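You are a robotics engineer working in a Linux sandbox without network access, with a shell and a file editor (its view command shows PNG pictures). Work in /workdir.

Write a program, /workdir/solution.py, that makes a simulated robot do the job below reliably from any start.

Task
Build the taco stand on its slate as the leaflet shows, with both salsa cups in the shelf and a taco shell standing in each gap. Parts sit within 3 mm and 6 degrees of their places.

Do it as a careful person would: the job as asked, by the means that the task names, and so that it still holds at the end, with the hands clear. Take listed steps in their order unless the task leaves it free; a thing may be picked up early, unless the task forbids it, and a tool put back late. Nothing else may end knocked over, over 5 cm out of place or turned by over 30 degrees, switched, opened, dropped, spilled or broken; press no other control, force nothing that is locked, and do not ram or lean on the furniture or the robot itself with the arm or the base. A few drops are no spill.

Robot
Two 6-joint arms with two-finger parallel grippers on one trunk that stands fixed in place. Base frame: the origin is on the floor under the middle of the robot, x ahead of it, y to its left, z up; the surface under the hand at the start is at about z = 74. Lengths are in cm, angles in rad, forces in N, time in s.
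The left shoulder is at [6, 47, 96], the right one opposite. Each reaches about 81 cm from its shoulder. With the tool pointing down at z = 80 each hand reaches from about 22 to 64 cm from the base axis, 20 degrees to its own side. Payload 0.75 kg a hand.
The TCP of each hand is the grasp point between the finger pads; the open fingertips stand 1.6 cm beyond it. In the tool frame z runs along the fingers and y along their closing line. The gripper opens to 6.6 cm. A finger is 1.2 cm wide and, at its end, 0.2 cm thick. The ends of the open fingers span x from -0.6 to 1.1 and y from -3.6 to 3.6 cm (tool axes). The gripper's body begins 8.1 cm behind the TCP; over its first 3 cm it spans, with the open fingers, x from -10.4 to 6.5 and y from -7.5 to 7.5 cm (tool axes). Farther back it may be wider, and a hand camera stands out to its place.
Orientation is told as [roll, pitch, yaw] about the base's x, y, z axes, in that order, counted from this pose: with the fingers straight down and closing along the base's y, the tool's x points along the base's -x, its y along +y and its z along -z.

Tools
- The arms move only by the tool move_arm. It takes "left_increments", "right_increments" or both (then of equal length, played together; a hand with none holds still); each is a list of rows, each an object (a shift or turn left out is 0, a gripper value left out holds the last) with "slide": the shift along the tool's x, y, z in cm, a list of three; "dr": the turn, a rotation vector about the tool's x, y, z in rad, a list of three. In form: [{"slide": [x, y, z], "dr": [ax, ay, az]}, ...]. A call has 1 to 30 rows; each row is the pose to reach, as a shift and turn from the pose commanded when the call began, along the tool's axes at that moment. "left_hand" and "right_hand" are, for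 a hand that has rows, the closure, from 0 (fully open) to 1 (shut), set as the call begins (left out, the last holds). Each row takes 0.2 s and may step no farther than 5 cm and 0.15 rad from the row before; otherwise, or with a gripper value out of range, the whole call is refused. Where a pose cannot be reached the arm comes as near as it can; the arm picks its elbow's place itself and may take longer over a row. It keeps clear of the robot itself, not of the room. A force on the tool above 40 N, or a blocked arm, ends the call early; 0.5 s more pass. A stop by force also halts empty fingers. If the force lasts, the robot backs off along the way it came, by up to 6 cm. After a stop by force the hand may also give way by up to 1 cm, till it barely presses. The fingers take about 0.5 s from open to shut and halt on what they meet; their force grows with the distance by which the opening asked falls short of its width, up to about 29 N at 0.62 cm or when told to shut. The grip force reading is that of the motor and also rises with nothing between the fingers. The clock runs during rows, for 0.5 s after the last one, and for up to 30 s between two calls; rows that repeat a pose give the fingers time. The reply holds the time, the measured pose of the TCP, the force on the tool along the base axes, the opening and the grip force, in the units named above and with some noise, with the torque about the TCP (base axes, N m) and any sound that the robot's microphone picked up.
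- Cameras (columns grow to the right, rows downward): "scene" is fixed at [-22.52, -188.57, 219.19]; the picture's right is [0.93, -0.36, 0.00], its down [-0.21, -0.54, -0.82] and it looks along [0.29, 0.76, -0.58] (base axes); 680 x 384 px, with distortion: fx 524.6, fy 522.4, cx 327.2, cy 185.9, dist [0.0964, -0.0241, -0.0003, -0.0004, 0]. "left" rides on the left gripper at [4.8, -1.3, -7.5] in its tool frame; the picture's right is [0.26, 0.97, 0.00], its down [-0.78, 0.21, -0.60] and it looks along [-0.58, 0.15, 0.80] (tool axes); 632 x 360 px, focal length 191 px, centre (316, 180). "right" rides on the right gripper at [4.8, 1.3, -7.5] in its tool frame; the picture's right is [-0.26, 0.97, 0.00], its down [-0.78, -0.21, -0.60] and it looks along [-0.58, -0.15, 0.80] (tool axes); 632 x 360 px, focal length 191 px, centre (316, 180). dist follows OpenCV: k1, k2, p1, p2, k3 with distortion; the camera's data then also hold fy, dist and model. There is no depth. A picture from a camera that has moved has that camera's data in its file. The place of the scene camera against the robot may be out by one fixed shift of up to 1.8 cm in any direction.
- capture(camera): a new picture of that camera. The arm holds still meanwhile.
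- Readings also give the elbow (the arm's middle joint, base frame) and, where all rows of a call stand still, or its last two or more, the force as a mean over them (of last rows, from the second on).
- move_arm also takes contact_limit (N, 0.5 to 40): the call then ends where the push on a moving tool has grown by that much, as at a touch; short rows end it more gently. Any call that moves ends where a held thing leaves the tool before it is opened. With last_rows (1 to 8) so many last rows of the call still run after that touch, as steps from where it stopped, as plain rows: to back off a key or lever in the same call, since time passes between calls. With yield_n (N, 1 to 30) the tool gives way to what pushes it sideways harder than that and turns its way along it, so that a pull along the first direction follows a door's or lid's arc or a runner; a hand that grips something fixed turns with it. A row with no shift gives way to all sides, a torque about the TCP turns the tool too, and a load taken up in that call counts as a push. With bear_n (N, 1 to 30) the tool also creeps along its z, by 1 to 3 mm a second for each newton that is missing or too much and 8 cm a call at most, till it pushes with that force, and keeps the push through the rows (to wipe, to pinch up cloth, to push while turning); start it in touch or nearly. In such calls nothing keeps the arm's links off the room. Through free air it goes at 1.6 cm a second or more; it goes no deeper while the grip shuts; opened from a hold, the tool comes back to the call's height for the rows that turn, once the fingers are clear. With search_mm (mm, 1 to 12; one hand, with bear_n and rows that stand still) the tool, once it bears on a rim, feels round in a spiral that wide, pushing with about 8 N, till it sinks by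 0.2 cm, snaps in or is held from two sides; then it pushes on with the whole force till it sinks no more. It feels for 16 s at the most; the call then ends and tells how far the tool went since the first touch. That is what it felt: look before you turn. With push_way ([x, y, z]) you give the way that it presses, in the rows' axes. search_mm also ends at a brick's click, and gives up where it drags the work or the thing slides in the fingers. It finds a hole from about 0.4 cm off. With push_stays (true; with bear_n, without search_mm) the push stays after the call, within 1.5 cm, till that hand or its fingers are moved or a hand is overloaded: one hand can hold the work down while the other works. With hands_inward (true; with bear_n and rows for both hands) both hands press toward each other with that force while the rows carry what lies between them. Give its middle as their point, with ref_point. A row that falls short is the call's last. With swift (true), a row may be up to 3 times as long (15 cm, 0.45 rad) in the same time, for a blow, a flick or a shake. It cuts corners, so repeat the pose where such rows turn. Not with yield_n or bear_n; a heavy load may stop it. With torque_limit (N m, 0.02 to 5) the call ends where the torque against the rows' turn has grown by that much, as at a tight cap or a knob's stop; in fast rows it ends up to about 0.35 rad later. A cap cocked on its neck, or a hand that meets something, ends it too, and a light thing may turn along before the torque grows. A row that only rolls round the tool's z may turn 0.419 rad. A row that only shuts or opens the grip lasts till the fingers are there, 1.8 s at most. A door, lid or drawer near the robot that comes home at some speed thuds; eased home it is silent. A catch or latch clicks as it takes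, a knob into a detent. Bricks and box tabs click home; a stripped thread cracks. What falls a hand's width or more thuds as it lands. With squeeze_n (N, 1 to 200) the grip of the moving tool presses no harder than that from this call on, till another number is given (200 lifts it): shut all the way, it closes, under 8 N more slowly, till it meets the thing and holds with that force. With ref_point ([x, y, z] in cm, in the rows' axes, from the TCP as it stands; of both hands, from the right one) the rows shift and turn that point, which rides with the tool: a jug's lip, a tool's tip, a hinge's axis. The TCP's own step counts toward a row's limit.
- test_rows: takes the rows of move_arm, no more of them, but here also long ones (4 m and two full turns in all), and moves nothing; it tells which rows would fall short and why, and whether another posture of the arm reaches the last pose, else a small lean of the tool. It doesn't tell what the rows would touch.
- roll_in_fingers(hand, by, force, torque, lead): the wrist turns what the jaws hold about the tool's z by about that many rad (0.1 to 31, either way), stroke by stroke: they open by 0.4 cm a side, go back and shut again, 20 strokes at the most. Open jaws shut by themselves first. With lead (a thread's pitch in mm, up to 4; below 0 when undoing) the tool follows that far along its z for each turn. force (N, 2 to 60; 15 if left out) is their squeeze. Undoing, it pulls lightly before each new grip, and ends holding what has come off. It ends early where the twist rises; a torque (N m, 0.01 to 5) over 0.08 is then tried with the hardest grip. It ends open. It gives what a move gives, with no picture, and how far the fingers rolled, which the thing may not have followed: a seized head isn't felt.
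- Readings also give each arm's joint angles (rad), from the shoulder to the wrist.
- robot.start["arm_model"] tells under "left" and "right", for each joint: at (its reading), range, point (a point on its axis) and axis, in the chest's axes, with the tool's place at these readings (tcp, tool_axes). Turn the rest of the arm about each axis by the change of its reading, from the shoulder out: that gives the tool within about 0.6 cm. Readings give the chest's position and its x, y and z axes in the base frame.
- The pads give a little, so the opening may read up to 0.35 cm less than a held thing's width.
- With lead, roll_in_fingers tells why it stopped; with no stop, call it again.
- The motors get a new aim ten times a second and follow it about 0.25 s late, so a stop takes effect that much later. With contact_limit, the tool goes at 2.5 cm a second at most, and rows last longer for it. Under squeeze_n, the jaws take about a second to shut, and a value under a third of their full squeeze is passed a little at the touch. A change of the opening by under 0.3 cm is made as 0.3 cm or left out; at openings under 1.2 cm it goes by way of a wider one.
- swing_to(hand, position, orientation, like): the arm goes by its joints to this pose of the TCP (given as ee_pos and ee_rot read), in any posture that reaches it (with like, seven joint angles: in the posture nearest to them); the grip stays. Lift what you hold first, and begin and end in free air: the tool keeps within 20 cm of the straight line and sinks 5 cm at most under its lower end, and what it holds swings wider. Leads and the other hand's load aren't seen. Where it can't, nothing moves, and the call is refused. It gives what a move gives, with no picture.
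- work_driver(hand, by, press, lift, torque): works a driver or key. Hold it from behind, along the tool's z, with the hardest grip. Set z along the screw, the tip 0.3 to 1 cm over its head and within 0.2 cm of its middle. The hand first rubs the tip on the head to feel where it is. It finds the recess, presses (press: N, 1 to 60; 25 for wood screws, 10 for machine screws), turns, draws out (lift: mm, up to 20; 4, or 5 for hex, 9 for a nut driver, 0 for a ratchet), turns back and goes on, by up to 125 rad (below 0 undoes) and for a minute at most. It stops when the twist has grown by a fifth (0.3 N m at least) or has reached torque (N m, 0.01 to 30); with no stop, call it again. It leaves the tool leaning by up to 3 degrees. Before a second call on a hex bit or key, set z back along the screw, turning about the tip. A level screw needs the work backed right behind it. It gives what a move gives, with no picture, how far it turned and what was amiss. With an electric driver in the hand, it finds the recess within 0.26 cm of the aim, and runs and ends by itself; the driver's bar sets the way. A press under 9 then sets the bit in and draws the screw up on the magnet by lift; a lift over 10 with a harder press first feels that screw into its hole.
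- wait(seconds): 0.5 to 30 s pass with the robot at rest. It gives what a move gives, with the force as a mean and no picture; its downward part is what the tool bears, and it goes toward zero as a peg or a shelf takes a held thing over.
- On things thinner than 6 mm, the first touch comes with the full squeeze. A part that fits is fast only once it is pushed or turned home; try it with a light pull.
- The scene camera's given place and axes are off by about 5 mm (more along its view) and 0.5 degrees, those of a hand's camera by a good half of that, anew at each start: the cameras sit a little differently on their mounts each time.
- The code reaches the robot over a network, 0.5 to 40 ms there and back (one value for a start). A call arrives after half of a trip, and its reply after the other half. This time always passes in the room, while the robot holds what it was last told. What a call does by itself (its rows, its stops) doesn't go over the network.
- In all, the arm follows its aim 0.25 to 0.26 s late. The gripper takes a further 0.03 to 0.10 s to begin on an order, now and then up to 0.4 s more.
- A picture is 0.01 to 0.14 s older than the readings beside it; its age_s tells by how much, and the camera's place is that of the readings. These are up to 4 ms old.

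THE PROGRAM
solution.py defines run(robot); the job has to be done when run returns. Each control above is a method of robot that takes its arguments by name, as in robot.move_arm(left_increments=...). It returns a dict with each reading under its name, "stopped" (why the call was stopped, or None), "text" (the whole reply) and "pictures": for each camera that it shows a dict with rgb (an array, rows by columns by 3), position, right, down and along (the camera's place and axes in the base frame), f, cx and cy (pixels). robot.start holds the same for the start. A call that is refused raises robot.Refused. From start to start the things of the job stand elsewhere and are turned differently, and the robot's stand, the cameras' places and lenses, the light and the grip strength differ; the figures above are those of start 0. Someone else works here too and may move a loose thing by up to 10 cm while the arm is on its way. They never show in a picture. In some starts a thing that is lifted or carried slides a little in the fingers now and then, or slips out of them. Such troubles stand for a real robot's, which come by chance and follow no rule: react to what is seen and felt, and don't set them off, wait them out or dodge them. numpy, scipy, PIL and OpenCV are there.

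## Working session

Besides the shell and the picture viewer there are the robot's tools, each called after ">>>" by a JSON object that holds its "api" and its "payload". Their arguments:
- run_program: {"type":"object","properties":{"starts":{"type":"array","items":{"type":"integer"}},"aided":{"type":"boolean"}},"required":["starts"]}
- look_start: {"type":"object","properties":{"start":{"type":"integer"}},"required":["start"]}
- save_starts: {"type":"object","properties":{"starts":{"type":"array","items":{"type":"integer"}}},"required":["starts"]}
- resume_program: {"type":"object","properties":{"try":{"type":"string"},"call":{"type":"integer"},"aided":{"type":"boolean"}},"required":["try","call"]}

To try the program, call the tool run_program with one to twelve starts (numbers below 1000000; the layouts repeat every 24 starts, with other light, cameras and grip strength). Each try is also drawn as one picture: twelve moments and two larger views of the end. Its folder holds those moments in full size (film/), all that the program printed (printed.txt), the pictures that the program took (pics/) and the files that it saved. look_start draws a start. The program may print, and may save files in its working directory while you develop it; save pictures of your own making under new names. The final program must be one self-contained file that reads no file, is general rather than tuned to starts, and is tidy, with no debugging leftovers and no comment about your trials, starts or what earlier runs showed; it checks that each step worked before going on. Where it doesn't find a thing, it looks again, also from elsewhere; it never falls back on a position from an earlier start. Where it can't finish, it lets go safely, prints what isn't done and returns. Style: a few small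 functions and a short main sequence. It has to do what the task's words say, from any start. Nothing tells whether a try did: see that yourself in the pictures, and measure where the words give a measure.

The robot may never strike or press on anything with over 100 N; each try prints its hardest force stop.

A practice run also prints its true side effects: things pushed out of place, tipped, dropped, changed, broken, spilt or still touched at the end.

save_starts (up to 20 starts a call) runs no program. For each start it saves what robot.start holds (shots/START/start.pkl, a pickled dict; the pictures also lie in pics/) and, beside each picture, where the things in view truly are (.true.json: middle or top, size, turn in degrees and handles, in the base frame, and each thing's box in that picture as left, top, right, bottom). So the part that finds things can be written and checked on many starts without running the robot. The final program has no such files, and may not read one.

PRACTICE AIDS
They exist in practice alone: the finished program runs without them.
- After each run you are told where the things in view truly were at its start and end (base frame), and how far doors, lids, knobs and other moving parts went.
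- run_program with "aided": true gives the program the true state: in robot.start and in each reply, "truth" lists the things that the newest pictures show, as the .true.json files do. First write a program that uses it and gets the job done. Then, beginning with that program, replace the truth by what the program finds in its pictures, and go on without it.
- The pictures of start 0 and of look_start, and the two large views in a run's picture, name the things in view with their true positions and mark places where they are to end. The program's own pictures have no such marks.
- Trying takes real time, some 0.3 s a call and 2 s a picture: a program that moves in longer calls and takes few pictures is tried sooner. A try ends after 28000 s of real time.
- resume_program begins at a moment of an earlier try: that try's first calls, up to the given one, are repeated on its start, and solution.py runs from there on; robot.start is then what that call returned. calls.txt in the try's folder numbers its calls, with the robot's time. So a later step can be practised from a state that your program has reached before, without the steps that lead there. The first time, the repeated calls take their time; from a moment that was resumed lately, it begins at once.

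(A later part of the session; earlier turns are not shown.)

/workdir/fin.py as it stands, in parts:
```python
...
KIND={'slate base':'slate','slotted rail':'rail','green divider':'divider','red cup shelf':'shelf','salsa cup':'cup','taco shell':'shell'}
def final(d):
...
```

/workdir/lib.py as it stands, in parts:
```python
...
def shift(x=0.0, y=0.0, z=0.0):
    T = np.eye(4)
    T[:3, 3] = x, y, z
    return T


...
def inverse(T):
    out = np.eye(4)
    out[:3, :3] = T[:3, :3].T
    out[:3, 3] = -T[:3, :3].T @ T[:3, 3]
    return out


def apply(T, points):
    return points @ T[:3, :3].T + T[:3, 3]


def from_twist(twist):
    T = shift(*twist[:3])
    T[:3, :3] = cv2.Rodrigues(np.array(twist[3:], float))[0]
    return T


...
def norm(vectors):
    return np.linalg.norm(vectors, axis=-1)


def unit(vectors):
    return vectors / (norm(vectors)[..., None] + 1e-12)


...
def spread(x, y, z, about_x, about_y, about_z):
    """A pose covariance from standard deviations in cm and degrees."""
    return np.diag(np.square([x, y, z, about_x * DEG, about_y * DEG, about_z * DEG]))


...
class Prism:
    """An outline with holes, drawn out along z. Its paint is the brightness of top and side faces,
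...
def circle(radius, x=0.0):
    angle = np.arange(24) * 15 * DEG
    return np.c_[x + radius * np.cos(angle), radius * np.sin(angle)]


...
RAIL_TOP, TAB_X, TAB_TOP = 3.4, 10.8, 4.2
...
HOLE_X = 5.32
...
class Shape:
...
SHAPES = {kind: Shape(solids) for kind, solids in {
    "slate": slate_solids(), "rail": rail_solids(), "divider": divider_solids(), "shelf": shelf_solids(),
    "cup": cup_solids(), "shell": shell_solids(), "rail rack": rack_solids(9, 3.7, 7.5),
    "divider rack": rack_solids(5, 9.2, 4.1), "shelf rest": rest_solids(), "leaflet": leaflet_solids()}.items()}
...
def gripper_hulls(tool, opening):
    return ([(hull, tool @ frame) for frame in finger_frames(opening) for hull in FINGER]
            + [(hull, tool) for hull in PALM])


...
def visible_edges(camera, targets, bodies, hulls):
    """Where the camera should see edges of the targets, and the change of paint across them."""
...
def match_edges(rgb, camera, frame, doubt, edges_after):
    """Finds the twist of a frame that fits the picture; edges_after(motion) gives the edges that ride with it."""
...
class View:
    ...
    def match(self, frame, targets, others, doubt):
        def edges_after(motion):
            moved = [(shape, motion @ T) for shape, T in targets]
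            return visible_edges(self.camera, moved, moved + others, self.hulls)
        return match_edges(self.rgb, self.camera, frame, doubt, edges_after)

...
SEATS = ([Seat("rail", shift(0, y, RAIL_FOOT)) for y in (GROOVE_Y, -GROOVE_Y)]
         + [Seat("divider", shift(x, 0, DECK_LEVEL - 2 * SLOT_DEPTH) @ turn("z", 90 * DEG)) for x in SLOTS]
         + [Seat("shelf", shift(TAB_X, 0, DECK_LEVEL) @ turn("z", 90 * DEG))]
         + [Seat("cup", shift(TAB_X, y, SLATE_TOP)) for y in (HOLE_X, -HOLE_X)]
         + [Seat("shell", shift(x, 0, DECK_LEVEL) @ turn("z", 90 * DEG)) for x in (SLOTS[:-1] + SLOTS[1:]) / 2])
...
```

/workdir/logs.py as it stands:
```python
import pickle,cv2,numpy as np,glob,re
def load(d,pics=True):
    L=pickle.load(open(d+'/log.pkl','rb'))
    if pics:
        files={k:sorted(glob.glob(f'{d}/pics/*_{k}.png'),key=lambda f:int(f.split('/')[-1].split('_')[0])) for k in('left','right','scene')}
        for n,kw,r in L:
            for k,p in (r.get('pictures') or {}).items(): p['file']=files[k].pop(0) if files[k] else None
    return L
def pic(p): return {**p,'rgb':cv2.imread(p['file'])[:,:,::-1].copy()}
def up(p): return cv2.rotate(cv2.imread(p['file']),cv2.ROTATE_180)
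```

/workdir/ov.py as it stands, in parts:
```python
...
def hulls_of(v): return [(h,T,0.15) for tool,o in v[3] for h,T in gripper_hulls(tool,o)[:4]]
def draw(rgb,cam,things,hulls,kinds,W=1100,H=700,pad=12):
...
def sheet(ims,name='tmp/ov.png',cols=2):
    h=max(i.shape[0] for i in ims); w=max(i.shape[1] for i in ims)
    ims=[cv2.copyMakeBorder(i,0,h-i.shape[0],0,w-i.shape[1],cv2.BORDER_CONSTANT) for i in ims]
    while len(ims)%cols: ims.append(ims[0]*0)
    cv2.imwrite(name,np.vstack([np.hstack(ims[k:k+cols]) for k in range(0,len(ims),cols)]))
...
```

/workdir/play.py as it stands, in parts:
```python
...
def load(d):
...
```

View /workdir/runs/018_start99/film.png

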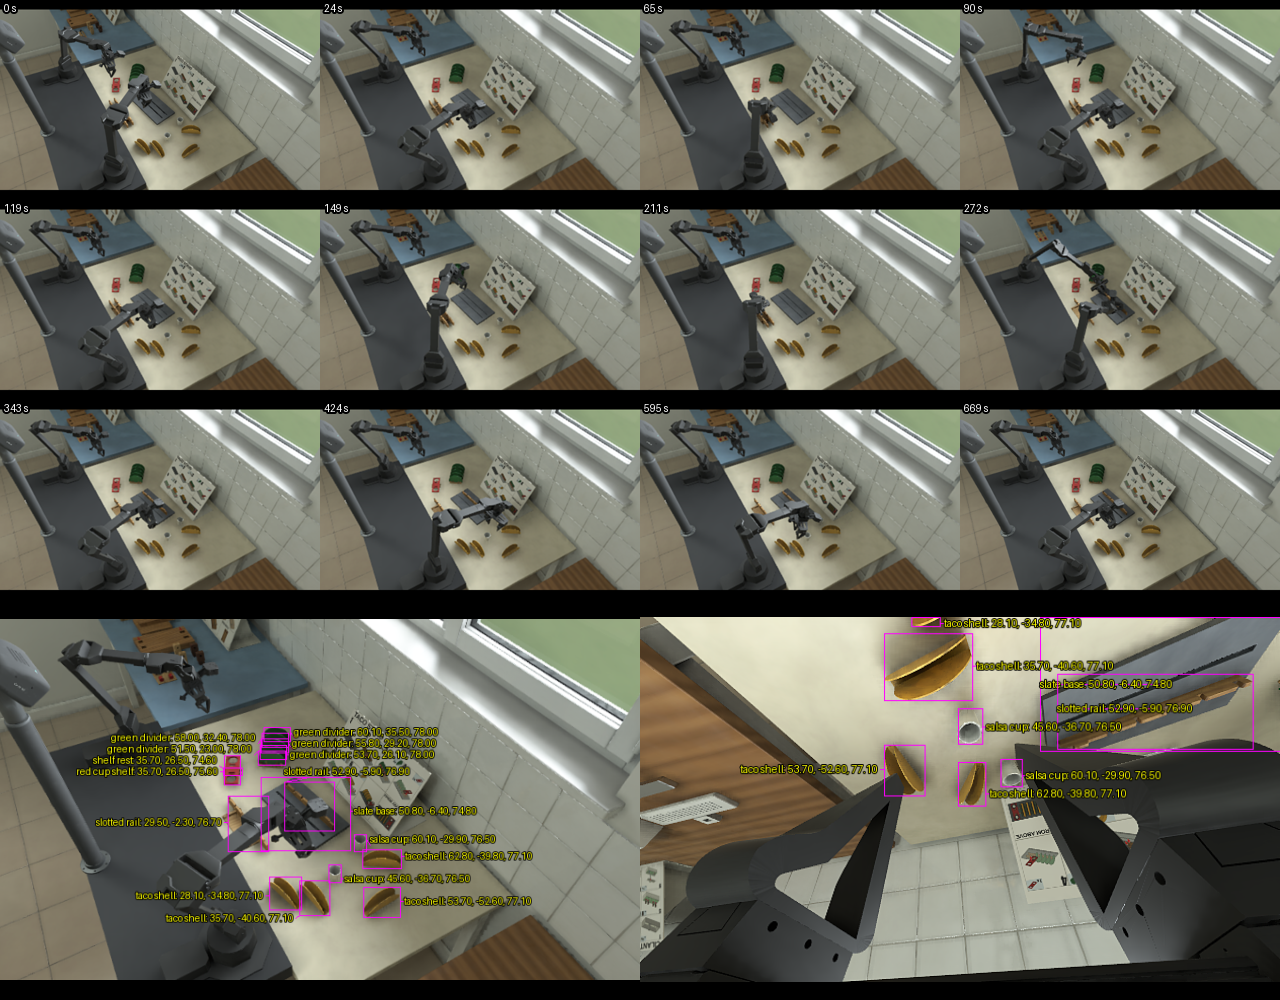

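```bash
cd /workdir && for r in 94 121 96; do echo == $r; awk '/PLAN cup/{p=1} /PLAN shell/{p=0} p' runs/018_start$r/notes.txt | grep -v "look" | cut -c1-150; done
```

```text
== 94
[380 668s] PLAN cup [42.32 -24.44 76.55] right 0.2 tilt 30 w 4.2 right 1.0 tilt 30 w 4.2
[388 685s] shut cup right off [0.05 0.12 0.01] [-0.08 -0.16 -0.09] width 4.05 F [0.5 0.8 -0.9]
[395 702s] off [0.08 0.32 6.98] [1.23 0.21 0.33] TRUE [-0.05 0.59 7.16] err [0.14 -0.32 -0.18] tilt 1
[398 705s] off [0.14 0.11 4.11] [0.08 -0.35 0.56] TRUE [0.01 0.37 4.26] err [0.12 -0.27 -0.15] tilt 0
[399 707s] press [0. 0. 2.87] w 0.00 [-0.05 0.05 2.89] [0.22 0.14 0.01] F [0.8 0.1 1.5]
[400 708s] press [0.02 -0.02 2.02] w 0.00 [0. -0.03 2.14] [0.08 0.06 -0.1 ] F [2. 0.1 1.7]
[401 709s] press [0.02 -0.01 1.49] w 0.00 [0.1 0.12 1.5 ] [0.3 -0.23 -0.05] F [-0.9 -0.3 1.5]
[402 710s] press [-0.03 -0.07 0.85] w 0.00 [0.04 -0.02 0.93] [0.04 -0.09 0.04] F [-2.1 -1.6 1.4]
[403 712s] press [-0.05 -0.06 0.3 ] w 0.00 [-0.05 -0.01 0.33] [0.2 0.1 0.1] F [0.4 0.4 1.1]
[408 712s] off [0.13 -0.24 0.37] [-1.43 -0.67 0.13] TRUE [-0.11 0.29 0.46] err [0.21 -0.47 -0.09] tilt 0
[409 714s] centre [-0.13 0.24 -0.15] -> [0.05 0.1 0.28] [-0.6 -0.52 0.26]
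[410 716s] centre [-0.05 -0.1 -0. ] -> [0.05 0.04 0.34] [-0.7 -0.57 0.27]
[411 717s] centre [-0.05 -0.04 -0.12] -> [0.07 0. 0.36] [-0.8 -0.63 0.33]
[412 718s] centre [-0.07 -0. -0.14] -> [0.01 -0.09 0.4 ] [-0.95 -0.71 0.27]
[413 720s] centre [-0.01 0.09 -0.18] -> [0.09 -0.13 0.29] [-1.25 -0.88 0.27]
[414 721s] centre [-0.09 0.13 -0. ] -> [0.03 -0.03 0.27] [-0.9 -0.81 0.44]
[416 721s] off [-0. -0.15 0.25] [-0.9 -0.6 0.37] TRUE [-0.19 0.41 0.36] err [0.16 -0.53 -0.11] tilt 1
[417 723s] centre [0. 0.15 -0. ] -> [0.05 0. 0.24] [-0.48 -0.78 0.5 ]
[421 727s] SET cup [-0.15 0.23 -0.01] [0.31 0.11 0.58] TRUE [-0.17 0.51 -0.04] err [0.02 -0.29 0.04] tilt 0
[423 732s] PLAN cup [59.75 -11.1 78.12] right 1.0 tilt 30 w 4.2 right 0.9 tilt 30 w 4.2
[432 752s] shut cup right off [-0.13 0.09 -0.16] [-0.06 -0.13 0.06] width 4.08 F [3.4 2.1 1.3]
[438 763s] off [0.06 0.32 7.47] [-0.15 0.33 1.13] TRUE [-0.07 0.65 7.65] err [0.14 -0.32 -0.18] tilt 0
[441 767s] off [0.03 -0.12 3.93] [-0.28 -0.14 -0.03] TRUE [-0.15 0.26 4.05] err [0.17 -0.37 -0.12] tilt 0
[442 768s] press [0. 0. 2.75] w 0.00 [0.05 -0.08 2.93] [-0.18 -0.2 0.05] F [0.7 1.2 0.2]
[443 770s] press [-0.03 0.04 2.05] w 0.00 [-0.05 -0.04 2.16] [-0.17 0.02 0.06] F [2. 1.4 1.3]
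[444 771s] press [-0. 0.06 1.51] w 0.00 [0.07 0.14 1.58] [-0.12 0.17 0.01] F [0.1 -0.3 1.2]
[445 772s] press [-0.03 -0.01 0.93] w 0.00 [0.08 0.1 1.03] [0. -0.06 0.17] F [-4.7 -3.2 0.5]
[446 773s] press [-0.07 -0.06 0.38] w 0.00 [-0.04 0.04 0.41] [0.15 -0.1 0.12] F [-6. -4.2 0.2]
[449 774s] off [-0.05 0.02 0.45] [-0.07 -0.34 0.03] TRUE [-0.23 0.38 0.55] err [0.17 -0.36 -0.1 ] tilt 0
[450 776s] centre [0.05 -0.02 -0.23] -> [0. -0.05 0.39] [-0.32 -0.48 -0.01]
[451 777s] centre [-0. 0.05 -0.17] -> [0.03 -0.05 0.31] [-0.45 -0.6 -0.09]
[452 779s] centre [-0.03 0.05 -0. ] -> [0.08 -0.05 0.42] [-0.39 -0.61 -0.24]
[453 780s] centre [-0.08 0.05 -0.2 ] -> [-0.01 0.17 -0.05] [-0.24 -0.65 -0.17]
[454 782s] centre [0.01 -0.17 0.27] -> [0.02 0.03 0.22] [-0.28 -0.83 -0.37]
[456 782s] off [0.03 0. 0.24] [-0.28 -0.76 -0.34] TRUE [-0.13 0.36 0.35] err [0.12 -0.35 -0.12] tilt 1
[460 786s] SET cup [-0.17 0.2 -0.01] [0.17 0.02 -0.35] TRUE [-0.23 0.38 -0.05] err [0.06 -0.19 0.04] tilt 0
[462 791s] DONE cup
[462 791s] PLAN cup [48.79 -20.89 76.54] right 0.0 tilt 14 w 4.2 right 0.9 tilt 14 w 4.2
[471 812s] shut cup right off [0.04 0.11 -0.13] [-0.38 -0. 0.18] width 4.0 F [-2. -1.2 -0.1]
[477 826s] off [0.1 -0.19 6.92] [-1.72 -0.54 0.53] TRUE [0.19 -0.06 7.06] err [-0.12 -0.06 -0.14] tilt 2
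[480 829s] off [-0.07 0.15 4.31] [0.15 -0.02 0.54] TRUE [0.09 0.05 4.36] err [-0.16 0.09 -0.05] tilt 0
[481 831s] press [0. 0. 3.01] w 0.00 [-0.08 0.05 3.02] [0.02 0. -0.13] F [1.4 1.1 1. ]
[482 832s] press [0.04 -0.03 2.12] w 0.00 [-0.01 -0.02 2.17] [0.03 -0.01 -0.13] F [1.5 0.6 1.5]
[483 833s] press [0.05 -0.01 1.52] w 0.00 [0.03 -0.03 1.58] [0.03 -0.01 -0.13] F [0.7 0.7 1.7]
[484 834s] press [0.03 0. 0.93] w 0.00 [0.03 -0.02 0.89] [0.04 -0.02 -0.14] F [1. 0.3 1. ]
[485 836s] press [0.01 0.01 0.3 ] w 0.00 [0.05 0.01 0.34] [0.04 -0.03 -0.14] F [1.6 0.9 1.6]
[488 836s] off [0.13 0.01 0.6 ] [0.67 -1.27 -0.24] TRUE [0.19 -0.06 0.56] err [-0.11 0.03 0.05] tilt 0
[489 838s] centre [-0.13 -0.01 -0.38] -> [-0.04 -0.1 0.38] [0.25 -0.73 -0.11]
[490 840s] centre [0.04 0.1 -0.16] -> [0.01 0.02 0.17] [0.25 -0.73 -0.22]
[492 840s] off [0.05 0.02 0.23] [0.48 -1.06 -0.19] TRUE [0.09 -0.05 0.16] err [-0.09 0.05 0.07] tilt 1
[493 842s] centre [-0.05 -0.02 -0. ] -> [0.09 -0.04 0.25] [0.31 -1.19 -0.11]
[494 843s] centre [-0.09 0.04 -0. ] -> [0.02 0.01 0.26] [0.24 -1.1 -0.11]
[498 846s] SET cup [-0.09 -0.08 0.03] [0.25 -0.13 -0.2 ] TRUE [-0.01 -0.05 -0.04] err [-0.09 -0.05 0.07] tilt 0
[500 852s] DONE cup
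== 121
[341 592s] PLAN cup [43.73 -44.52 76.54] right 0.3 tilt 42 w 4.2 right 1.2 tilt 42 w 4.2
[349 607s] shut cup right off [-0.15 -0.02 0.08] [0.15 -0.3 -0.04] width 3.97 F [-1.7 0.8 0.2]
[356 622s] off [0.05 -0.16 7.31] [-0.92 1.5 -0.11] TRUE [-0.09 -0.18 7.26] err [0.2 0.05 0.05] tilt 2
[359 625s] off [-0.03 -0.29 4.09] [-0.11 -0.43 -0.62] TRUE [-0.14 -0.26 3.96] err [0.09 -0.02 0.13] tilt 1
[362 626s] off [-0.06 -0.01 4.09] [-0.06 -0.34 -0.55] TRUE [-0.14 0.1 3.96] err [0.06 -0.1 0.14] tilt 1
[363 628s] press [0. 0. 2.87] w 0.00 [-0.01 -0.03 3.08] [-0.05 0. -0.14] F [-4.8 -2.6 0.8]
[364 630s] press [0. 0.02 2.15] w 0.00 [0.01 0.06 2.29] [0.09 -0.03 -0.05] F [-0.8 -0.4 2. ]
[365 631s] press [0. -0.01 1.6 ] w 0.00 [-0.06 -0.09 1.69] [0.01 0.2 0.08] F [0.1 -0.2 0.6]
[366 632s] press [0.03 0.03 1.04] w 0.00 [0.03 -0.03 1.11] [-0.27 0.26 0.19] F [-6.6 -4.9 1.4]
[367 633s] press [0.02 0.05 0.46] w 0.00 [0.01 -0.06 0.58] [-0.34 0.18 0.1 ] F [-1.2 -0.1 1.8]
[368 634s] press [0.01 0.08 0.3 ] w 0.00 [0.1 0.06 0.42] [0.09 0.08 0.1 ] F [1.1 1.4 1.3]
[371 635s] off [0.01 0.02 0.37] [-0.25 1.44 0.05] TRUE [0.08 0.08 0.36] err [0. -0.05 0.02] tilt 2
[372 636s] centre [-0.01 -0.02 -0.15] -> [0.06 -0.03 0.43] [-0.3 1.3 0.19]
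[373 638s] centre [-0.06 0.03 -0.21] -> [0.11 -0.06 0.46] [-0.28 1.25 0.19]
[374 639s] centre [-0.11 0.06 -0.24] -> [0.14 -0.07 0.49] [-0.17 1.12 0.11]
[375 641s] centre [-0.14 0.07 -0.27] -> [0.03 -0.07 0.31] [-0.15 1.19 -0.09]
[376 642s] centre [-0.03 0.07 -0. ] -> [0.03 -0.07 0.32] [-0.2 1.18 -0.01]
[377 643s] centre [-0.03 0.07 -0.1 ] -> [0.02 -0.08 0.23] [-0.24 1.04 -0.09]
[379 643s] off [0.03 -0.08 0.22] [-0.19 1.21 -0.01] TRUE [0.02 -0.01 0.16] err [0.06 -0.06 0.06] tilt 1
[380 645s] centre [-0.03 0.08 -0. ] -> [0.02 -0.01 0.21] [-0.19 1.21 0.1 ]
[384 648s] SET cup [0.03 0.01 -0.01] [-0.07 0.28 0.2 ] TRUE [-0.01 0.13 -0.04] err [0.04 -0.12 0.04] tilt 0
[386 654s] DONE cup
[386 654s] PLAN cup [39.08 -28.8 76.55] right 0.0 tilt 14 w 4.2 right 0.8 tilt 14 w 4.2
[395 674s] shut cup right off [-0.02 0.06 -0.09] [-0.16 0.05 -0.11] width 3.94 F [0.5 0.7 -0.5]
[401 688s] off [0.1 -0.01 7.04] [0.45 -0.32 -0.23] TRUE [0.17 0.01 7.16] err [-0.08 -0.04 -0.12] tilt 0
[404 691s] off [0.09 0.24 4.07] [0.46 -0.29 -0.34] TRUE [0.17 0.23 4.16] err [-0.09 -0.02 -0.09] tilt 0
[407 692s] off [-0.05 -0.12 4.14] [-0.33 0.04 -0.21] TRUE [0.04 -0.17 4.16] err [-0.08 0.06 -0.02] tilt 1
[408 694s] press [0. 0. 2.9] w 0.00 [-0.08 0.05 3. ] [0.1 0.13 -0.03] F [1.6 2.4 1.9]
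[409 695s] press [0.04 -0.02 2.1 ] w 0.00 [0.04 -0.07 2.19] [0.12 0.24 0.09] F [1.1 2.1 1.9]
[410 697s] press [0.02 0.01 1.54] w 0.00 [0.01 -0.05 1.58] [0.12 0.14 -0.01] F [0.6 2.1 0.6]
[411 698s] press [0.01 0.04 0.93] w 0.00 [-0.03 -0.04 1.01] [0.13 0.14 -0.02] F [1.5 1.8 1.8]
[412 699s] press [0.03 0.06 0.36] w 0.00 [0.03 0.04 0.41] [0.15 0.15 -0.04] F [0.8 1.8 1.8]
[415 700s] off [0.04 0.24 0.52] [1.92 -0.22 -0.18] TRUE [0.12 0.1 0.46] err [-0.09 0.05 0.07] tilt 0
[416 701s] centre [-0.04 -0.24 -0.3 ] -> [-0.06 -0.05 0.27] [0.98 0.13 -0.27]
[417 703s] centre [0.06 0.05 -0. ] -> [-0.01 0.03 0.3 ] [1.16 0.11 -0.26]
[419 703s] off [0.04 0.04 0.32] [1.33 0.04 -0.55] TRUE [0.12 -0.12 0.26] err [-0.09 0.1 0.06] tilt 1
[420 704s] centre [-0.04 -0.04 -0. ] -> [0.02 -0.06 0.49] [1.27 0.05 -0.55]
[421 706s] centre [-0.02 0.06 -0.27] -> [-0.07 -0.12 0.41] [1.07 0.36 -0.51]
[422 707s] centre [0.07 0.12 -0.19] -> [-0.05 -0.08 0.31] [1.07 0.37 -0.4 ]
[423 708s] centre [0.05 0.08 -0. ] -> [-0.04 -0.03 0.41] [1.29 0.29 -0.49]
[424 710s] centre [0.04 0.03 -0.19] -> [-0.04 -0.04 0.28] [1.07 0.34 -0.39]
[425 711s] centre [0.04 0.04 -0. ] -> [-0.04 -0.05 0.29] [1.07 0.34 -0.39]
[429 715s] SET cup [-0.09 -0.19 0.01] [0.31 -0.08 -0.27] TRUE [-0.01 -0.3 -0.04] err [-0.08 0.1 0.05] tilt 0
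[431 720s] PLAN cup [46.64 -2.7 78.11] right 0.9 tilt 14 w 4.2 right 0.8 tilt 14 w 4.2
[439 739s] shut cup right off [0.01 -0.02 -0.22] [0.1 -0.05 0.11] width 4.0 F [-1.9 -1.5 -0.5]
[445 751s] off [0.1 -0.26 7.48] [0.49 -0.49 -0.15] TRUE [0.18 -0.21 7.66] err [-0.1 -0.07 -0.18] tilt 0
[448 754s] off [0.09 -0.04 4.14] [0.12 -0.05 -0.09] TRUE [0.22 -0.07 4.16] err [-0.13 0.02 -0.02] tilt 0
[449 756s] press [0. 0. 2.9] w 0.00 [0.11 -0.09 2.98] [0.12 -0.15 -0.1 ] F [1.4 2.2 1.5]
[450 758s] press [-0.05 0.05 2.09] w 0.00 [0.03 0.03 2.21] [0.14 -0.14 -0.14] F [0.3 1.4 1.5]
[451 759s] press [-0.07 0.03 1.54] w 0.00 [0.03 0.03 1.69] [0.04 -0.12 -0.16] F [0.8 2.1 1.6]
[452 760s] press [-0.08 0.01 1.04] w 0.00 [-0.05 0.03 0.98] [-0.09 0.14 0.27] F [-1.2 -2.8 0.4]
[453 761s] press [-0.06 -0. 0.33] w 0.00 [0.02 0.12 0.25] [0.35 -0.15 -0.08] F [-4.4 -5.4 1.2]
[456 762s] off [0.1 0.33 0.37] [2.18 -0.64 -0.46] TRUE [0.13 0.11 0.36] err [-0.07 0.13 0.01] tilt 0
[457 764s] centre [-0.1 -0.33 -0.15] -> [-0.02 -0.1 0.34] [1.11 -0.38 -0.45]
[458 765s] centre [0.02 0.1 -0.12] -> [0.01 0.04 0.2 ] [1.34 -0.4 -0.39]
[460 765s] off [0.01 0.02 0.21] [1.08 -0.29 -0.46] TRUE [0.05 -0.16 0.16] err [-0.05 0.13 0.04] tilt 1
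[464 769s] SET cup [-0. -0.12 0.01] [0.37 -0.11 -0.49] TRUE [0.09 -0.25 -0.04] err [-0.1 0.12 0.05] tilt 0
[466 774s] DONE cup
== 96
[336 598s] PLAN cup [34.91 -34.7 76.55] right 0.0 tilt 0 w 4.2 right 0.7 tilt 0 w 4.2
[344 618s] shut cup right off [0.06 -0.02 -0.07] [-0.12 0.16 0.02] width 4.03 F [0.3 0.6 -0.2]
[351 636s] off [0.32 -0.04 7.13] [-0.26 -2.31 0.33] TRUE [0.34 0.12 7.25] err [-0.12 -0.15 -0.13] tilt 3
[354 639s] off [-0.05 0.13 3.98] [-0.17 0.19 0.09] TRUE [0.12 0.35 4.15] err [-0.17 -0.21 -0.18] tilt 0
[355 641s] press [0. 0. 2.78] w 0.00 [0.03 0.12 2.95] [-0.08 -0.11 -0.08] F [2. 0.9 1. ]
[356 642s] press [-0.02 -0.06 2.07] w 0.00 [-0.02 0.03 2.16] [-0.16 0.14 0.03] F [1.5 1. 2. ]
[357 644s] press [-0.01 -0.08 1.51] w 0.00 [0.02 0.02 1.68] [-0.13 0.02 0.03] F [1.8 2. 1.5]
[358 645s] press [-0.02 -0.09 1.03] w 0.00 [0.01 -0.02 1.25] [-0.13 0.01 -0.09] F [1. 1.8 1.6]
[359 646s] press [-0.02 -0.08 0.6 ] w 0.00 [0.02 0.02 0.78] [-0.12 -0. -0.09] F [2.4 0.4 1.5]
[360 647s] press [-0.03 -0.09 0.3 ] w 0.00 [0.04 0.05 0.66] [0.06 -0.01 0.02] F [2.8 2. -0.6]
[363 648s] off [0.02 0.06 0.79] [-0.1 0.12 0.21] TRUE [0.17 0.26 0.85] err [-0.14 -0.19 -0.06] tilt 0
[364 650s] centre [-0.02 -0.06 -0.57] -> [0.14 0.23 0.68] [0.44 -0.27 0.21]
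[365 652s] centre [-0.14 -0.23 -0.46] -> [0.01 0.05 0.31] [0.36 -0.19 0.21]
[366 653s] centre [-0.01 -0.05 -0. ] -> [0.01 0.05 0.32] [0.36 -0.19 0.21]
[367 654s] centre [-0.01 -0.05 -0. ] -> [0.01 0.05 0.34] [0.36 -0.19 0.21]
[368 656s] centre [-0.01 -0.05 -0.12] -> [0.01 0.05 0.33] [0.36 -0.19 0.21]
[369 657s] centre [-0.01 -0.05 -0.11] -> [-0.04 0.02 0.22] [0.25 -0.23 0.21]
[371 657s] off [-0.05 0.03 0.2 ] [0.25 -0.1 -0. ] TRUE [0.07 0.22 0.35] err [-0.13 -0.2 -0.15] tilt 1
[372 658s] centre [0.05 -0.03 0. ] -> [-0.03 0.04 0.22] [0.36 -0.07 -0. ]
[376 662s] SET cup [0.04 0.02 -0. ] [0.04 0.4 0.03] TRUE [0.16 0.26 -0.05] err [-0.11 -0.24 0.04] tilt 0
[378 670s] DONE cup
[378 670s] PLAN cup [27.09 -34.15 76.54] right 0.0 tilt 14 w 4.2 right 0.8 tilt 14 w 4.2
[386 689s] shut cup right off [-0.15 -0. -0.09] [0.16 -0.02 -0.15] width 3.96 F [0.8 1.4 0.5]
[392 703s] off [0.13 0.16 6.78] [-0.28 1.43 -0.65] TRUE [0.06 0.21 6.75] err [0.13 -0.04 0.03] tilt 2
[395 706s] off [0.03 0.11 4.05] [-0.21 0.26 -0.34] TRUE [-0.08 0.19 4.05] err [0.12 -0.07 -0. ] tilt 1
[396 708s] press [0. 0. 2.84] w 0.00 [-0.04 0.03 2.89] [0.04 -0.02 -0.03] F [0.8 0. 1.6]
[397 710s] press [0.02 -0.02 2.03] w 0.00 [0.03 0.03 2.11] [0.05 -0.01 0.09] F [1.2 1.5 2.6]
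[398 711s] press [0. -0.03 1.46] w 0.00 [0.04 0.04 1.52] [0.06 -0.01 -0.03] F [0.6 0. 2.1]
[399 712s] press [-0.02 -0.05 0.87] w 0.00 [0.25 0.06 0.75] [0.18 -0.74 -0.01] F [-3.4 -2.7 1.8]
[400 713s] press [-0.14 -0.08 0.3 ] w 0.00 [0.09 0.03 0.25] [0.1 -0.64 -0.21] F [-2.9 -3.3 1.7]
[403 714s] off [0.07 -0.02 0.31] [0.05 -0.61 -0.18] TRUE [-0.14 0.11 0.25] err [0.18 -0.14 0.06] tilt 0
[404 716s] centre [-0.07 0.02 -0. ] -> [0.02 -0. 0.33] [-0.1 -0.54 -0.25]
[405 717s] centre [-0.02 0. -0.11] -> [0.07 -0.02 0.18] [-0.25 -0.34 -0.19]
[406 718s] centre [-0.07 0.02 0. ] -> [0.05 0.02 0.19] [-0.39 -0.4 -0.27]
[408 718s] off [0.03 0.01 0.21] [-0.42 -0.36 -0.24] TRUE [-0.14 0.11 0.15] err [0.16 -0.08 0.05] tilt 0
[412 722s] SET cup [0.01 0.04 0. ] [-0.32 -0.2 -0.33] TRUE [-0.14 0.11 -0.05] err [0.14 -0.05 0.05] tilt 0
[415 731s] DONE cup
```

```bash
cd /workdir && export OMP_NUM_THREADS=1 && cat ov.py; grep "^\[\(398\|416\|421\) .*look" runs/018_start94/notes.txt;  grep "^\[\(354\|376\) .*look" runs/018_start96/notes.txt; python ov.py cup,shelf,slate 018_start94:397 018_start94:398 018_start94:415 018_start94:416
```

```text
"""overlay: python ov.py run call [kinds] -> tmp/ov.png"""
import sys,pickle,cv2,numpy as np
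from lib import *
import logs
def getview(d,call):
    V=pickle.load(open(f'runs/{d}/views.pkl','rb')); L=logs.load(f'runs/{d}')
    v=min(V,key=lambda v:abs(v[0]-call)); n,kw,r=L[v[0]]
    side=kw['camera']; return v,side,logs.pic(r['pictures'][side])['rgb']
def refit(rgb,cam,things,hulls,it=1):
    things=[[k,T,q] for k,T,q in things]
    for t in things*it:
        others=[(SHAPES[k],T) for k,T,q in things if T is not t[1]]
        def ea(m):
            moved=[(SHAPES[t[0]],m@t[1])]; return visible_edges(cam,moved,moved+others,hulls)
        f=match_edges(rgb.astype(np.float32),cam,t[1],spread(.1,.1,.1,.7,.7,.7),ea)
        if f: t[1]=t[1]@from_twist(f.twist); t[2]=f.quality
    return things
def hulls_of(v): return [(h,T,0.15) for tool,o in v[3] for h,T in gripper_hulls(tool,o)[:4]]
def draw(rgb,cam,things,hulls,kinds,W=1100,H=700,pad=12):
    bodies=[(SHAPES[k],T) for k,T,q in things]; pts=[]
    for (k,T,q),b in zip(things,bodies):
        if k in kinds: pts.append(visible_edges(cam,[b],bodies,hulls).pixels)
    P=np.concatenate(pts); lo=(P.min(0)-pad).clip(0).astype(int); hi=np.minimum(P.max(0)+pad,PICTURE).astype(int)
    s=min(W/(hi-lo)[0],H/(hi-lo)[1]); crop=rgb[lo[1]:hi[1],lo[0]:hi[0]].astype(np.float32); crop=(255*(crop/np.percentile(crop,99.5)).clip(0,1)**0.7).astype(np.uint8)
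    im=cv2.resize(crop[:,:,::-1],None,fx=s,fy=s,interpolation=cv2.INTER_CUBIC)
    for p in P: cv2.circle(im,tuple(((p-lo+.5)*s).astype(int)),1,(255,255,0),-1)
    return cv2.rotate(im,cv2.ROTATE_180)
def sheet(ims,name='tmp/ov.png',cols=2):
    h=max(i.shape[0] for i in ims); w=max(i.shape[1] for i in ims)
    ims=[cv2.copyMakeBorder(i,0,h-i.shape[0],0,w-i.shape[1],cv2.BORDER_CONSTANT) for i in ims]
    while len(ims)%cols: ims.append(ims[0]*0)
    cv2.imwrite(name,np.vstack([np.hstack(ims[k:k+cols]) for k in range(0,len(ims),cols)]))
if __name__=='__main__':
    ims=[]
    for a in sys.argv[2:]:
        d,call=a.split(':'); v,side,rgb=getview(d,int(call)); hs=hulls_of(v); th=refit(rgb,v[1],v[2],hs,2)
        print(a,side,[(k,q and round(q,2)) for k,T,q in th if k in sys.argv[1].split(',')])
        ims.append(draw(rgb,v[1],th,hs,sys.argv[1].split(','),*((1300,450) if 'rail' in sys.argv[1] else (650,450))))
    sheet(ims,cols=1 if 'rail' in sys.argv[1] else 2)
[398 705s] look | l rai0.54/103 rai0.56/66 sla0.66/64 she0.62/146 div0.59/63 div0.60/62 div0.65/56 div0.50/60 div0.77/52 | r rai0.61/62 sla0.65/61 div0.54/79 div0.62/51 div0.56/30 div0.60/18 div0.58/116 she0.67/194 cup0.52/51
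[416 721s] look | l rai0.59/103 rai0.56/64 sla0.63/65 she0.53/133 div0.60/63 div0.52/59 div0.59/63 div0.61/53 div0.78/50 | r rai0.56/85 sla0.48/62 rai0.48/24 div0.67/30 div0.57/55 she0.50/252 cup0.34/44
[421 727s] look | l rai0.58/63 rai0.57/102 sla0.58/62 she0.50/137 div0.58/62 div0.57/62 div0.52/59 div0.60/54 div0.75/50 cup0.63/39 | r rai0.52/71 sla0.59/85 rai0.34/18 div0.61/54 div0.66/33 div0.50/81 div0.63/18 she0.47/197 cup0.45/63
[354 639s] look | l rai0.58/21 she0.65/109 sla0.49/16 div0.65/85 div0.65/86 div0.69/55 cup0.63/24 | r sla0.35/189 rai0.45/48 rai0.59/45 she0.59/291 div0.53/60 div0.54/68 div0.53/72 div0.51/66 div0.62/54 cup0.51/76
[376 662s] look | l she0.67/102 rai0.56/16 div0.72/83 div0.67/83 cup0.66/57 div0.70/48 | r sla0.34/205 rai0.51/84 rai0.60/60 she0.52/165 div0.52/73 div0.52/64 div0.53/72 div0.51/66 div0.60/59 cup0.59/101
018_start94:397 left [('slate', np.float64(0.67)), ('shelf', np.float64(0.63)), ('cup', None)]
018_start94:398 right [('slate', np.float64(0.67)), ('shelf', np.float64(0.67)), ('cup', np.float64(0.54))]
018_start94:415 left [('slate', np.float64(0.63)), ('shelf', np.float64(0.61)), ('cup', np.float64(0.57))]
018_start94:416 right [('slate', np.float64(0.51)), ('shelf', np.float64(0.56)), ('cup', np.float64(0.42))]
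```

View /workdir/tmp/ov.png

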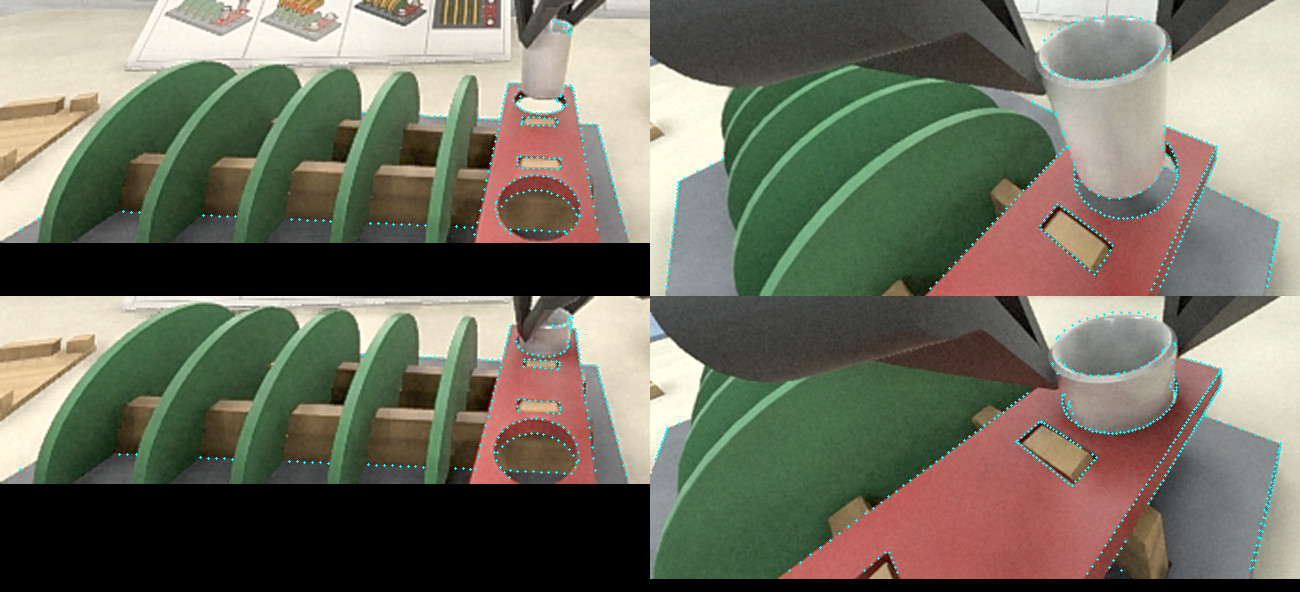

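```bash
cd /workdir && export OMP_NUM_THREADS=1 && cat > cupdata.py <<'EOF'
"""views of released cups, with the camera refitted against the stand at its true place, and the cups' true places"""
import sys,glob,pickle,re,numpy as np,logs
from lib import *
from ov import hulls_of
from fin import final,KIND
OUT=[]
for d in sorted(glob.glob('runs/014_*')+glob.glob('runs/018_*')):
    if d[-2:] in('99','73','75'): continue
    V={v[0]:v for v in pickle.load(open(d+'/views.pkl','rb'))}; L=logs.load(d); E,P=final(d)
    for l in open(d+'/notes.txt'):
        m=re.match(r'\[(\d+) .*(SET cup)',l)
        for k in (int(m[1])-1,int(m[1])) if m else []:
            if k not in V: continue
            v=V[k]; n,kw,r=L[k]; rgb=logs.pic(r['pictures'][kw['camera']])['rgb'].astype(np.float32); hs=hulls_of(v)
            slate=[T for kk,T,q in v[2] if kk=='slate'][0]
            cups=[apply(inverse(P),np.array(t['centre'])) for j in(int(m[1])-1,int(m[1])) for t in L[j][2].get('truth') or [] if t['name']=='salsa cup']
            cups=list({tuple(c.round(3)) for c in cups if abs(c[0]-TAB_X)<1 and abs(c[1])<6})
            ex=E[:2,0].mean()*.4+E[2:8,0].mean()*.6
            stand=[(SHAPES['slate'],slate)]+[(SHAPES[s.kind],slate@shift(ex if s.kind!='shelf' else (ex+E[7,0])/2,E[2:8,1].mean() if s.kind!='rail' else E[:2,1].mean(),0)@s.local) for s in SEATS[:8]]
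            cb=[(SHAPES['cup'],slate@shift(c[0],c[1],1.6)) for c in cups]
            def ea(mo):
                moved=[(s,mo@T) for s,T in stand]; return visible_edges(v[1],[moved[i] for i in(0,1,2,6,7)],moved+[(s,mo@T) for s,T in cb],hs)
            F=slate@shift(TAB_X,0,4); f=match_edges(rgb,v[1],F,spread(.15,.15,.15,.5,.5,.5),ea)
            cam=inverse(slate)@inverse(F@from_twist(f.twist)@inverse(F))@v[1]; I=inverse(slate)
            OUT.append(dict(d=d,k=k,side=kw['camera'],cam=cam,rgb=rgb.astype(np.uint8),stand=[(s is SHAPES['slate'] and 'slate' or [kk for kk in SHAPES if SHAPES[kk] is s][0],I@T) for s,T in stand],cups=cups,tools=[(cam@inverse(v[1])@T,o) for T,o in v[3]]))
pickle.dump(OUT,open('tmp/cupdata.pkl','wb')); print(len(OUT))
EOF
python cupdata.py && cat > cupshow.py <<'EOF'
import pickle,sys
from lib import *
from ov import draw,sheet
D=pickle.load(open('tmp/cupdata.pkl','rb'))
def show(sel,shape=None):
    if shape: SHAPES['cup']=shape
    ims=[]
    for o in sel:
        hs=[(h,T,.15) for tool,op in o['tools'] for h,T in gripper_hulls(tool,op)[:4]]
        c=min(o['cups'],key=lambda c:norm(np.array(c)-min(o['tools'],key=lambda t:norm(t[0][:3,3]-[TAB_X,0,6]))[0][:3,3]))
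        th=[(k,T,0) for k,T in o['stand']]+[('cup',shift(c[0],c[1],1.6),0)]
        ims.append(draw(o['rgb'],o['cam'],th,hs,['cup'],330,330,10)); print(o['d'][-3:],o['k'],o['side'],np.round(np.array(c)[:2]-[TAB_X,np.sign(c[1])*HOLE_X],2),np.round(o['cam'][:3,3]-c,0))
    sheet(ims,cols=4)
if __name__=='__main__': show([o for o in D if o['side']=='right'][int(sys.argv[1])::4][:12])
EOF
python cupshow.py 0
```

```text
92
t66 439 right [-0.04 -0.25] [ 3. -6. 13.]
t69 368 right [-0.01  0.14] [ 2. -6. 13.]
t70 467 right [ 0.05 -0.02] [-2.  0. 15.]
t72 412 right [-0.17  0.07] [-3. -1. 15.]
t78 441 right [ 0.1  -0.15] [ 1.  1. 15.]
t85 538 right [-0.07  0.11] [ 2. -2. 16.]
104 527 right [-0.06  0.05] [-3. -3. 14.]
121 429 right [-0.23  0.22] [ 5. -5. 13.]
t91 607 right [0.07 0.02] [ 3. -9.  9.]
t94 421 right [ 0.32 -0.4 ] [ 6. -6. 11.]
t95 502 right [ 0.19 -0.01] [ 4.  2. 15.]
t97 363 right [0.04 0.01] [ 7. -7. 10.]
```

View /workdir/tmp/ov.png

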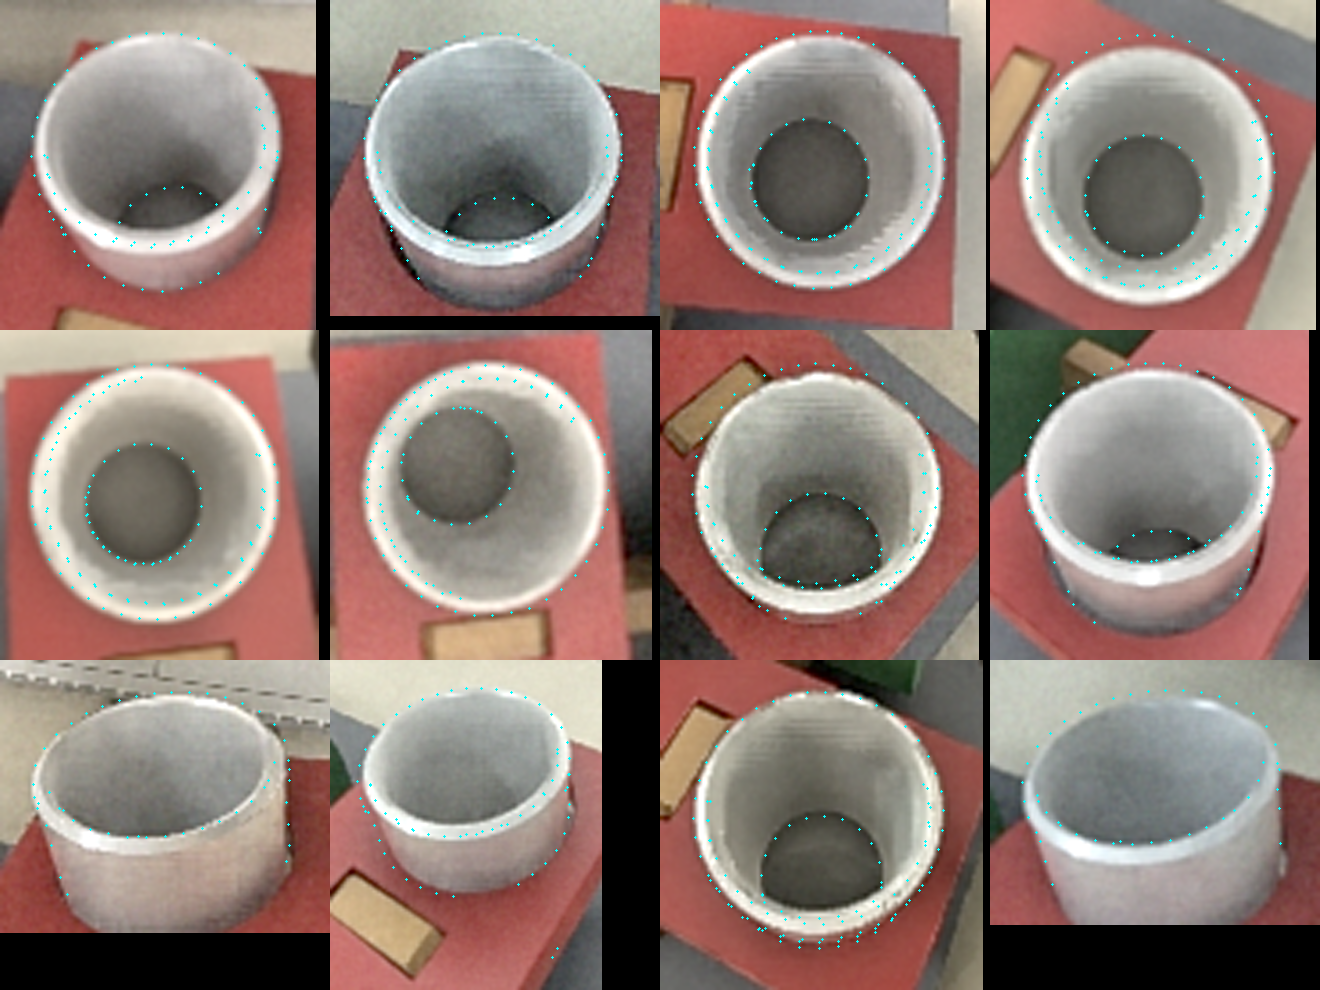

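```bash
cd /workdir && export OMP_NUM_THREADS=1 && cat > cupfit2.py <<'EOF'
import pickle,sys
from lib import *
from multiprocessing import Pool
np.set_printoptions(precision=3,suppress=True,linewidth=200)
D=pickle.load(open('tmp/cupdata.pkl','rb'))
for o in D:
    o['hs']=[(h,T,.15) for tool,op in o['tools'] for h,T in gripper_hulls(tool,op)[:4]]
    o['c']=np.array(min(o['cups'],key=lambda c:norm(np.array(c)-min(o['tools'],key=lambda t:norm(t[0][:3,3]-[TAB_X,0,6]))[0][:3,3]))); o['rgb']=o['rgb'].astype(np.float32)
def cup(r0=1.6,r1=2.1,t=.22,rb=1.385,zb=.25,zr=4.86,N=6,wall=-.15,inner=-.15,step=.12,dark=-1.3,top=.1,ro=2.02,ri=1.86,zt=5.0):
    def ring(outer,inner,low,high,paint): return Prism([circle(outer),circle(inner)[::-1]],low,high,paint)
    zs=np.linspace(0,zr,N+1); S=[]
    for k,(a,b) in enumerate(zip(zs,zs[1:])):
        r=r0+(r1-r0)*k/(N-1); sh=inner-step*(N-1-k)
        S+=[ring(r,r-t+.05,a,b,(wall,wall,-.03,.04)),ring(r-t+.05,r-t if a else rb,a,b,(sh,sh,-.04,.08))]
    return Shape(S+[ring(ro,ri,zr,zt,(top,top-.1,-.04,.08)),Prism([circle(rb)],0,.1,(wall,wall,-.03,.04)),Prism([circle(rb-.01)],.1,zb,(dark,dark,-.04,.08))])
def errs(shape,free):
    out=[]
    for o in D:
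        others=[(SHAPES[k],P) for k,P in o['stand']]; T=shift(*o['c'][:2],1.6); F=T@shift(z=4)
        def ea(m):
            moved=[(shape,m@T)]; return visible_edges(o['cam'],moved,moved+others,o['hs'])
        f=match_edges(o['rgb'],o['cam'],F,spread(.25,.25,.25 if free else .01,.3,.3,.1),ea)
        away=unit((F[:3,3]-o['cam'][:3,3])*[1,1,0]); el=np.degrees(np.arcsin(unit(o['cam'][:3,3]-F[:3,3])[2]))
        out.append([o['side']=='left',el,f.quality,f.twist[:3]@away,np.cross(away,f.twist[:3])[2],f.twist[2],f.count] if f else [np.nan]*7)
    return np.array(out)
def table(shape):
    for free in(0,1):
        E=errs(shape,free)
        for name,m in(('left',E[:,0]==1),('right low',(E[:,0]==0)&(E[:,1]<50)),('right mid',(E[:,0]==0)&(E[:,1]>=50)&(E[:,1]<68)),('right top',(E[:,0]==0)&(E[:,1]>=68))):
            print('free' if free else 'fix ',name.ljust(10),m.sum(),'q %.2f n %d'%(E[m,2].mean(),E[m,6].mean()),'away/side/z mean',E[m,3:6].mean(0),'std',E[m,3:6].std(0))
def cost(P):
    s=cup(**P); c=[]
    for free in(0,1):
        E=errs(s,free); E=np.where(np.isnan(E),.2,E); c.append(np.sqrt(np.mean(np.sum(E[:,3:6]**2,1).clip(0,.16))))
    return np.mean(c)-.15*E[:,2].mean()
if __name__=='__main__':
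    print('now'); table(SHAPES['cup']); P=dict(r0=1.65,r1=2.1,t=.22,rb=1.385,zb=.25,zr=4.86,wall=-.15,inner=-.15,step=.12,top=.1,ro=2.02,ri=1.86,zt=5.0); print('new'); table(cup(**P))
    steps=dict(r1=.03,zt=.04,ro=.04,ri=.04,zr=.06,inner=.15,wall=.15,r0=.05,t=.04,top=.1,rb=.03,zb=.08)
    with Pool(2) as pool:
        best=cost(P)
        for rnd in range(2):
            for k,d in steps.items():
                C=[{**P,k:round(P[k]+s*d,3)} for s in(-1,1)]; r=pool.map(cost,C)
                if min(r)<best-.0005: best=min(r); P=C[int(np.argmin(r))]
            print(rnd,'%.4f'%best,P,flush=True)
    table(cup(**P))
EOF
time python cupfit2.py
```

```text
now
fix  left       46 q 0.58 n 62 away/side/z mean [ 0.094 -0.011 -0.   ] std [0.089 0.053 0.001]
fix  right low  7 q 0.53 n 55 away/side/z mean [ 0.035 -0.015 -0.002] std [0.059 0.044 0.001]
fix  right mid  10 q 0.57 n 76 away/side/z mean [ 0.046 -0.009 -0.002] std [0.058 0.051 0.   ]
fix  right top  29 q 0.67 n 118 away/side/z mean [-0.017 -0.002 -0.002] std [0.064 0.044 0.001]
free left       46 q 0.59 n 59 away/side/z mean [ 0.087 -0.012 -0.009] std [0.06  0.054 0.054]
free right low  7 q 0.57 n 55 away/side/z mean [ 0.156 -0.008 -0.141] std [0.085 0.044 0.05 ]
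free right mid  10 q 0.57 n 77 away/side/z mean [ 0.149 -0.006 -0.221] std [0.069 0.049 0.047]
free right top  29 q 0.69 n 117 away/side/z mean [ 0.    -0.003 -0.109] std [0.072 0.044 0.067]
new
fix  left       46 q 0.59 n 93 away/side/z mean [ 0.222 -0.005  0.002] std [0.113 0.057 0.001]
fix  right low  7 q 0.45 n 81 away/side/z mean [ 0.095 -0.004  0.002] std [0.077 0.065 0.   ]
fix  right mid  10 q 0.43 n 122 away/side/z mean [0.056 0.008 0.002] std [0.049 0.062 0.   ]
fix  right top  29 q 0.44 n 221 away/side/z mean [ 0.05  -0.017  0.002] std [0.096 0.06  0.002]
free left       46 q 0.62 n 92 away/side/z mean [-0.028 -0.005  0.13 ] std [0.079 0.055 0.041]
free right low  7 q 0.47 n 92 away/side/z mean [-0.021 -0.001  0.148] std [0.089 0.06  0.046]
free right mid  10 q 0.50 n 122 away/side/z mean [-0.146  0.002  0.31 ] std [0.114 0.05  0.085]
free right top  29 q 0.53 n 220 away/side/z mean [-0.071 -0.003  0.373] std [0.107 0.045 0.193]
0 0.0396 {'r0': 1.6, 'r1': 2.13, 't': 0.26, 'rb': 1.385, 'zb': 0.25, 'zr': 4.92, 'wall': 0.0, 'inner': 0.0, 'step': 0.12, 'top': 0.1, 'ro': 2.06, 'ri': 1.82, 'zt': 5.04}
1 0.0188 {'r0': 1.6, 'r1': 2.13, 't': 0.26, 'rb': 1.385, 'zb': 0.33, 'zr': 4.98, 'wall': 0.0, 'inner': 0.0, 'step': 0.12, 'top': 0.1, 'ro': 2.06, 'ri': 1.82, 'zt': 5.08}
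fix  left       46 q 0.60 n 47 away/side/z mean [ 0.066 -0.008  0.   ] std [0.095 0.056 0.   ]
fix  right low  7 q 0.39 n 57 away/side/z mean [-0.008  0.007 -0.   ] std [0.081 0.05  0.001]
fix  right mid  10 q 0.54 n 95 away/side/z mean [-0.005 -0.013  0.   ] std [0.061 0.048 0.001]
fix  right top  29 q 0.61 n 184 away/side/z mean [ 0.014 -0.002 -0.   ] std [0.052 0.042 0.001]
free left       46 q 0.61 n 49 away/side/z mean [ 0.044 -0.011  0.017] std [0.076 0.058 0.041]
free right low  7 q 0.40 n 57 away/side/z mean [ 0.001  0.001 -0.005] std [0.064 0.044 0.041]
free right mid  10 q 0.55 n 97 away/side/z mean [-0.018 -0.014  0.019] std [0.068 0.047 0.041]
free right top  29 q 0.61 n 185 away/side/z mean [ 0.014 -0.002 -0.002] std [0.056 0.042 0.083]
real	3m13.671s
user	5m49.758s
sys	0m2.827s
```

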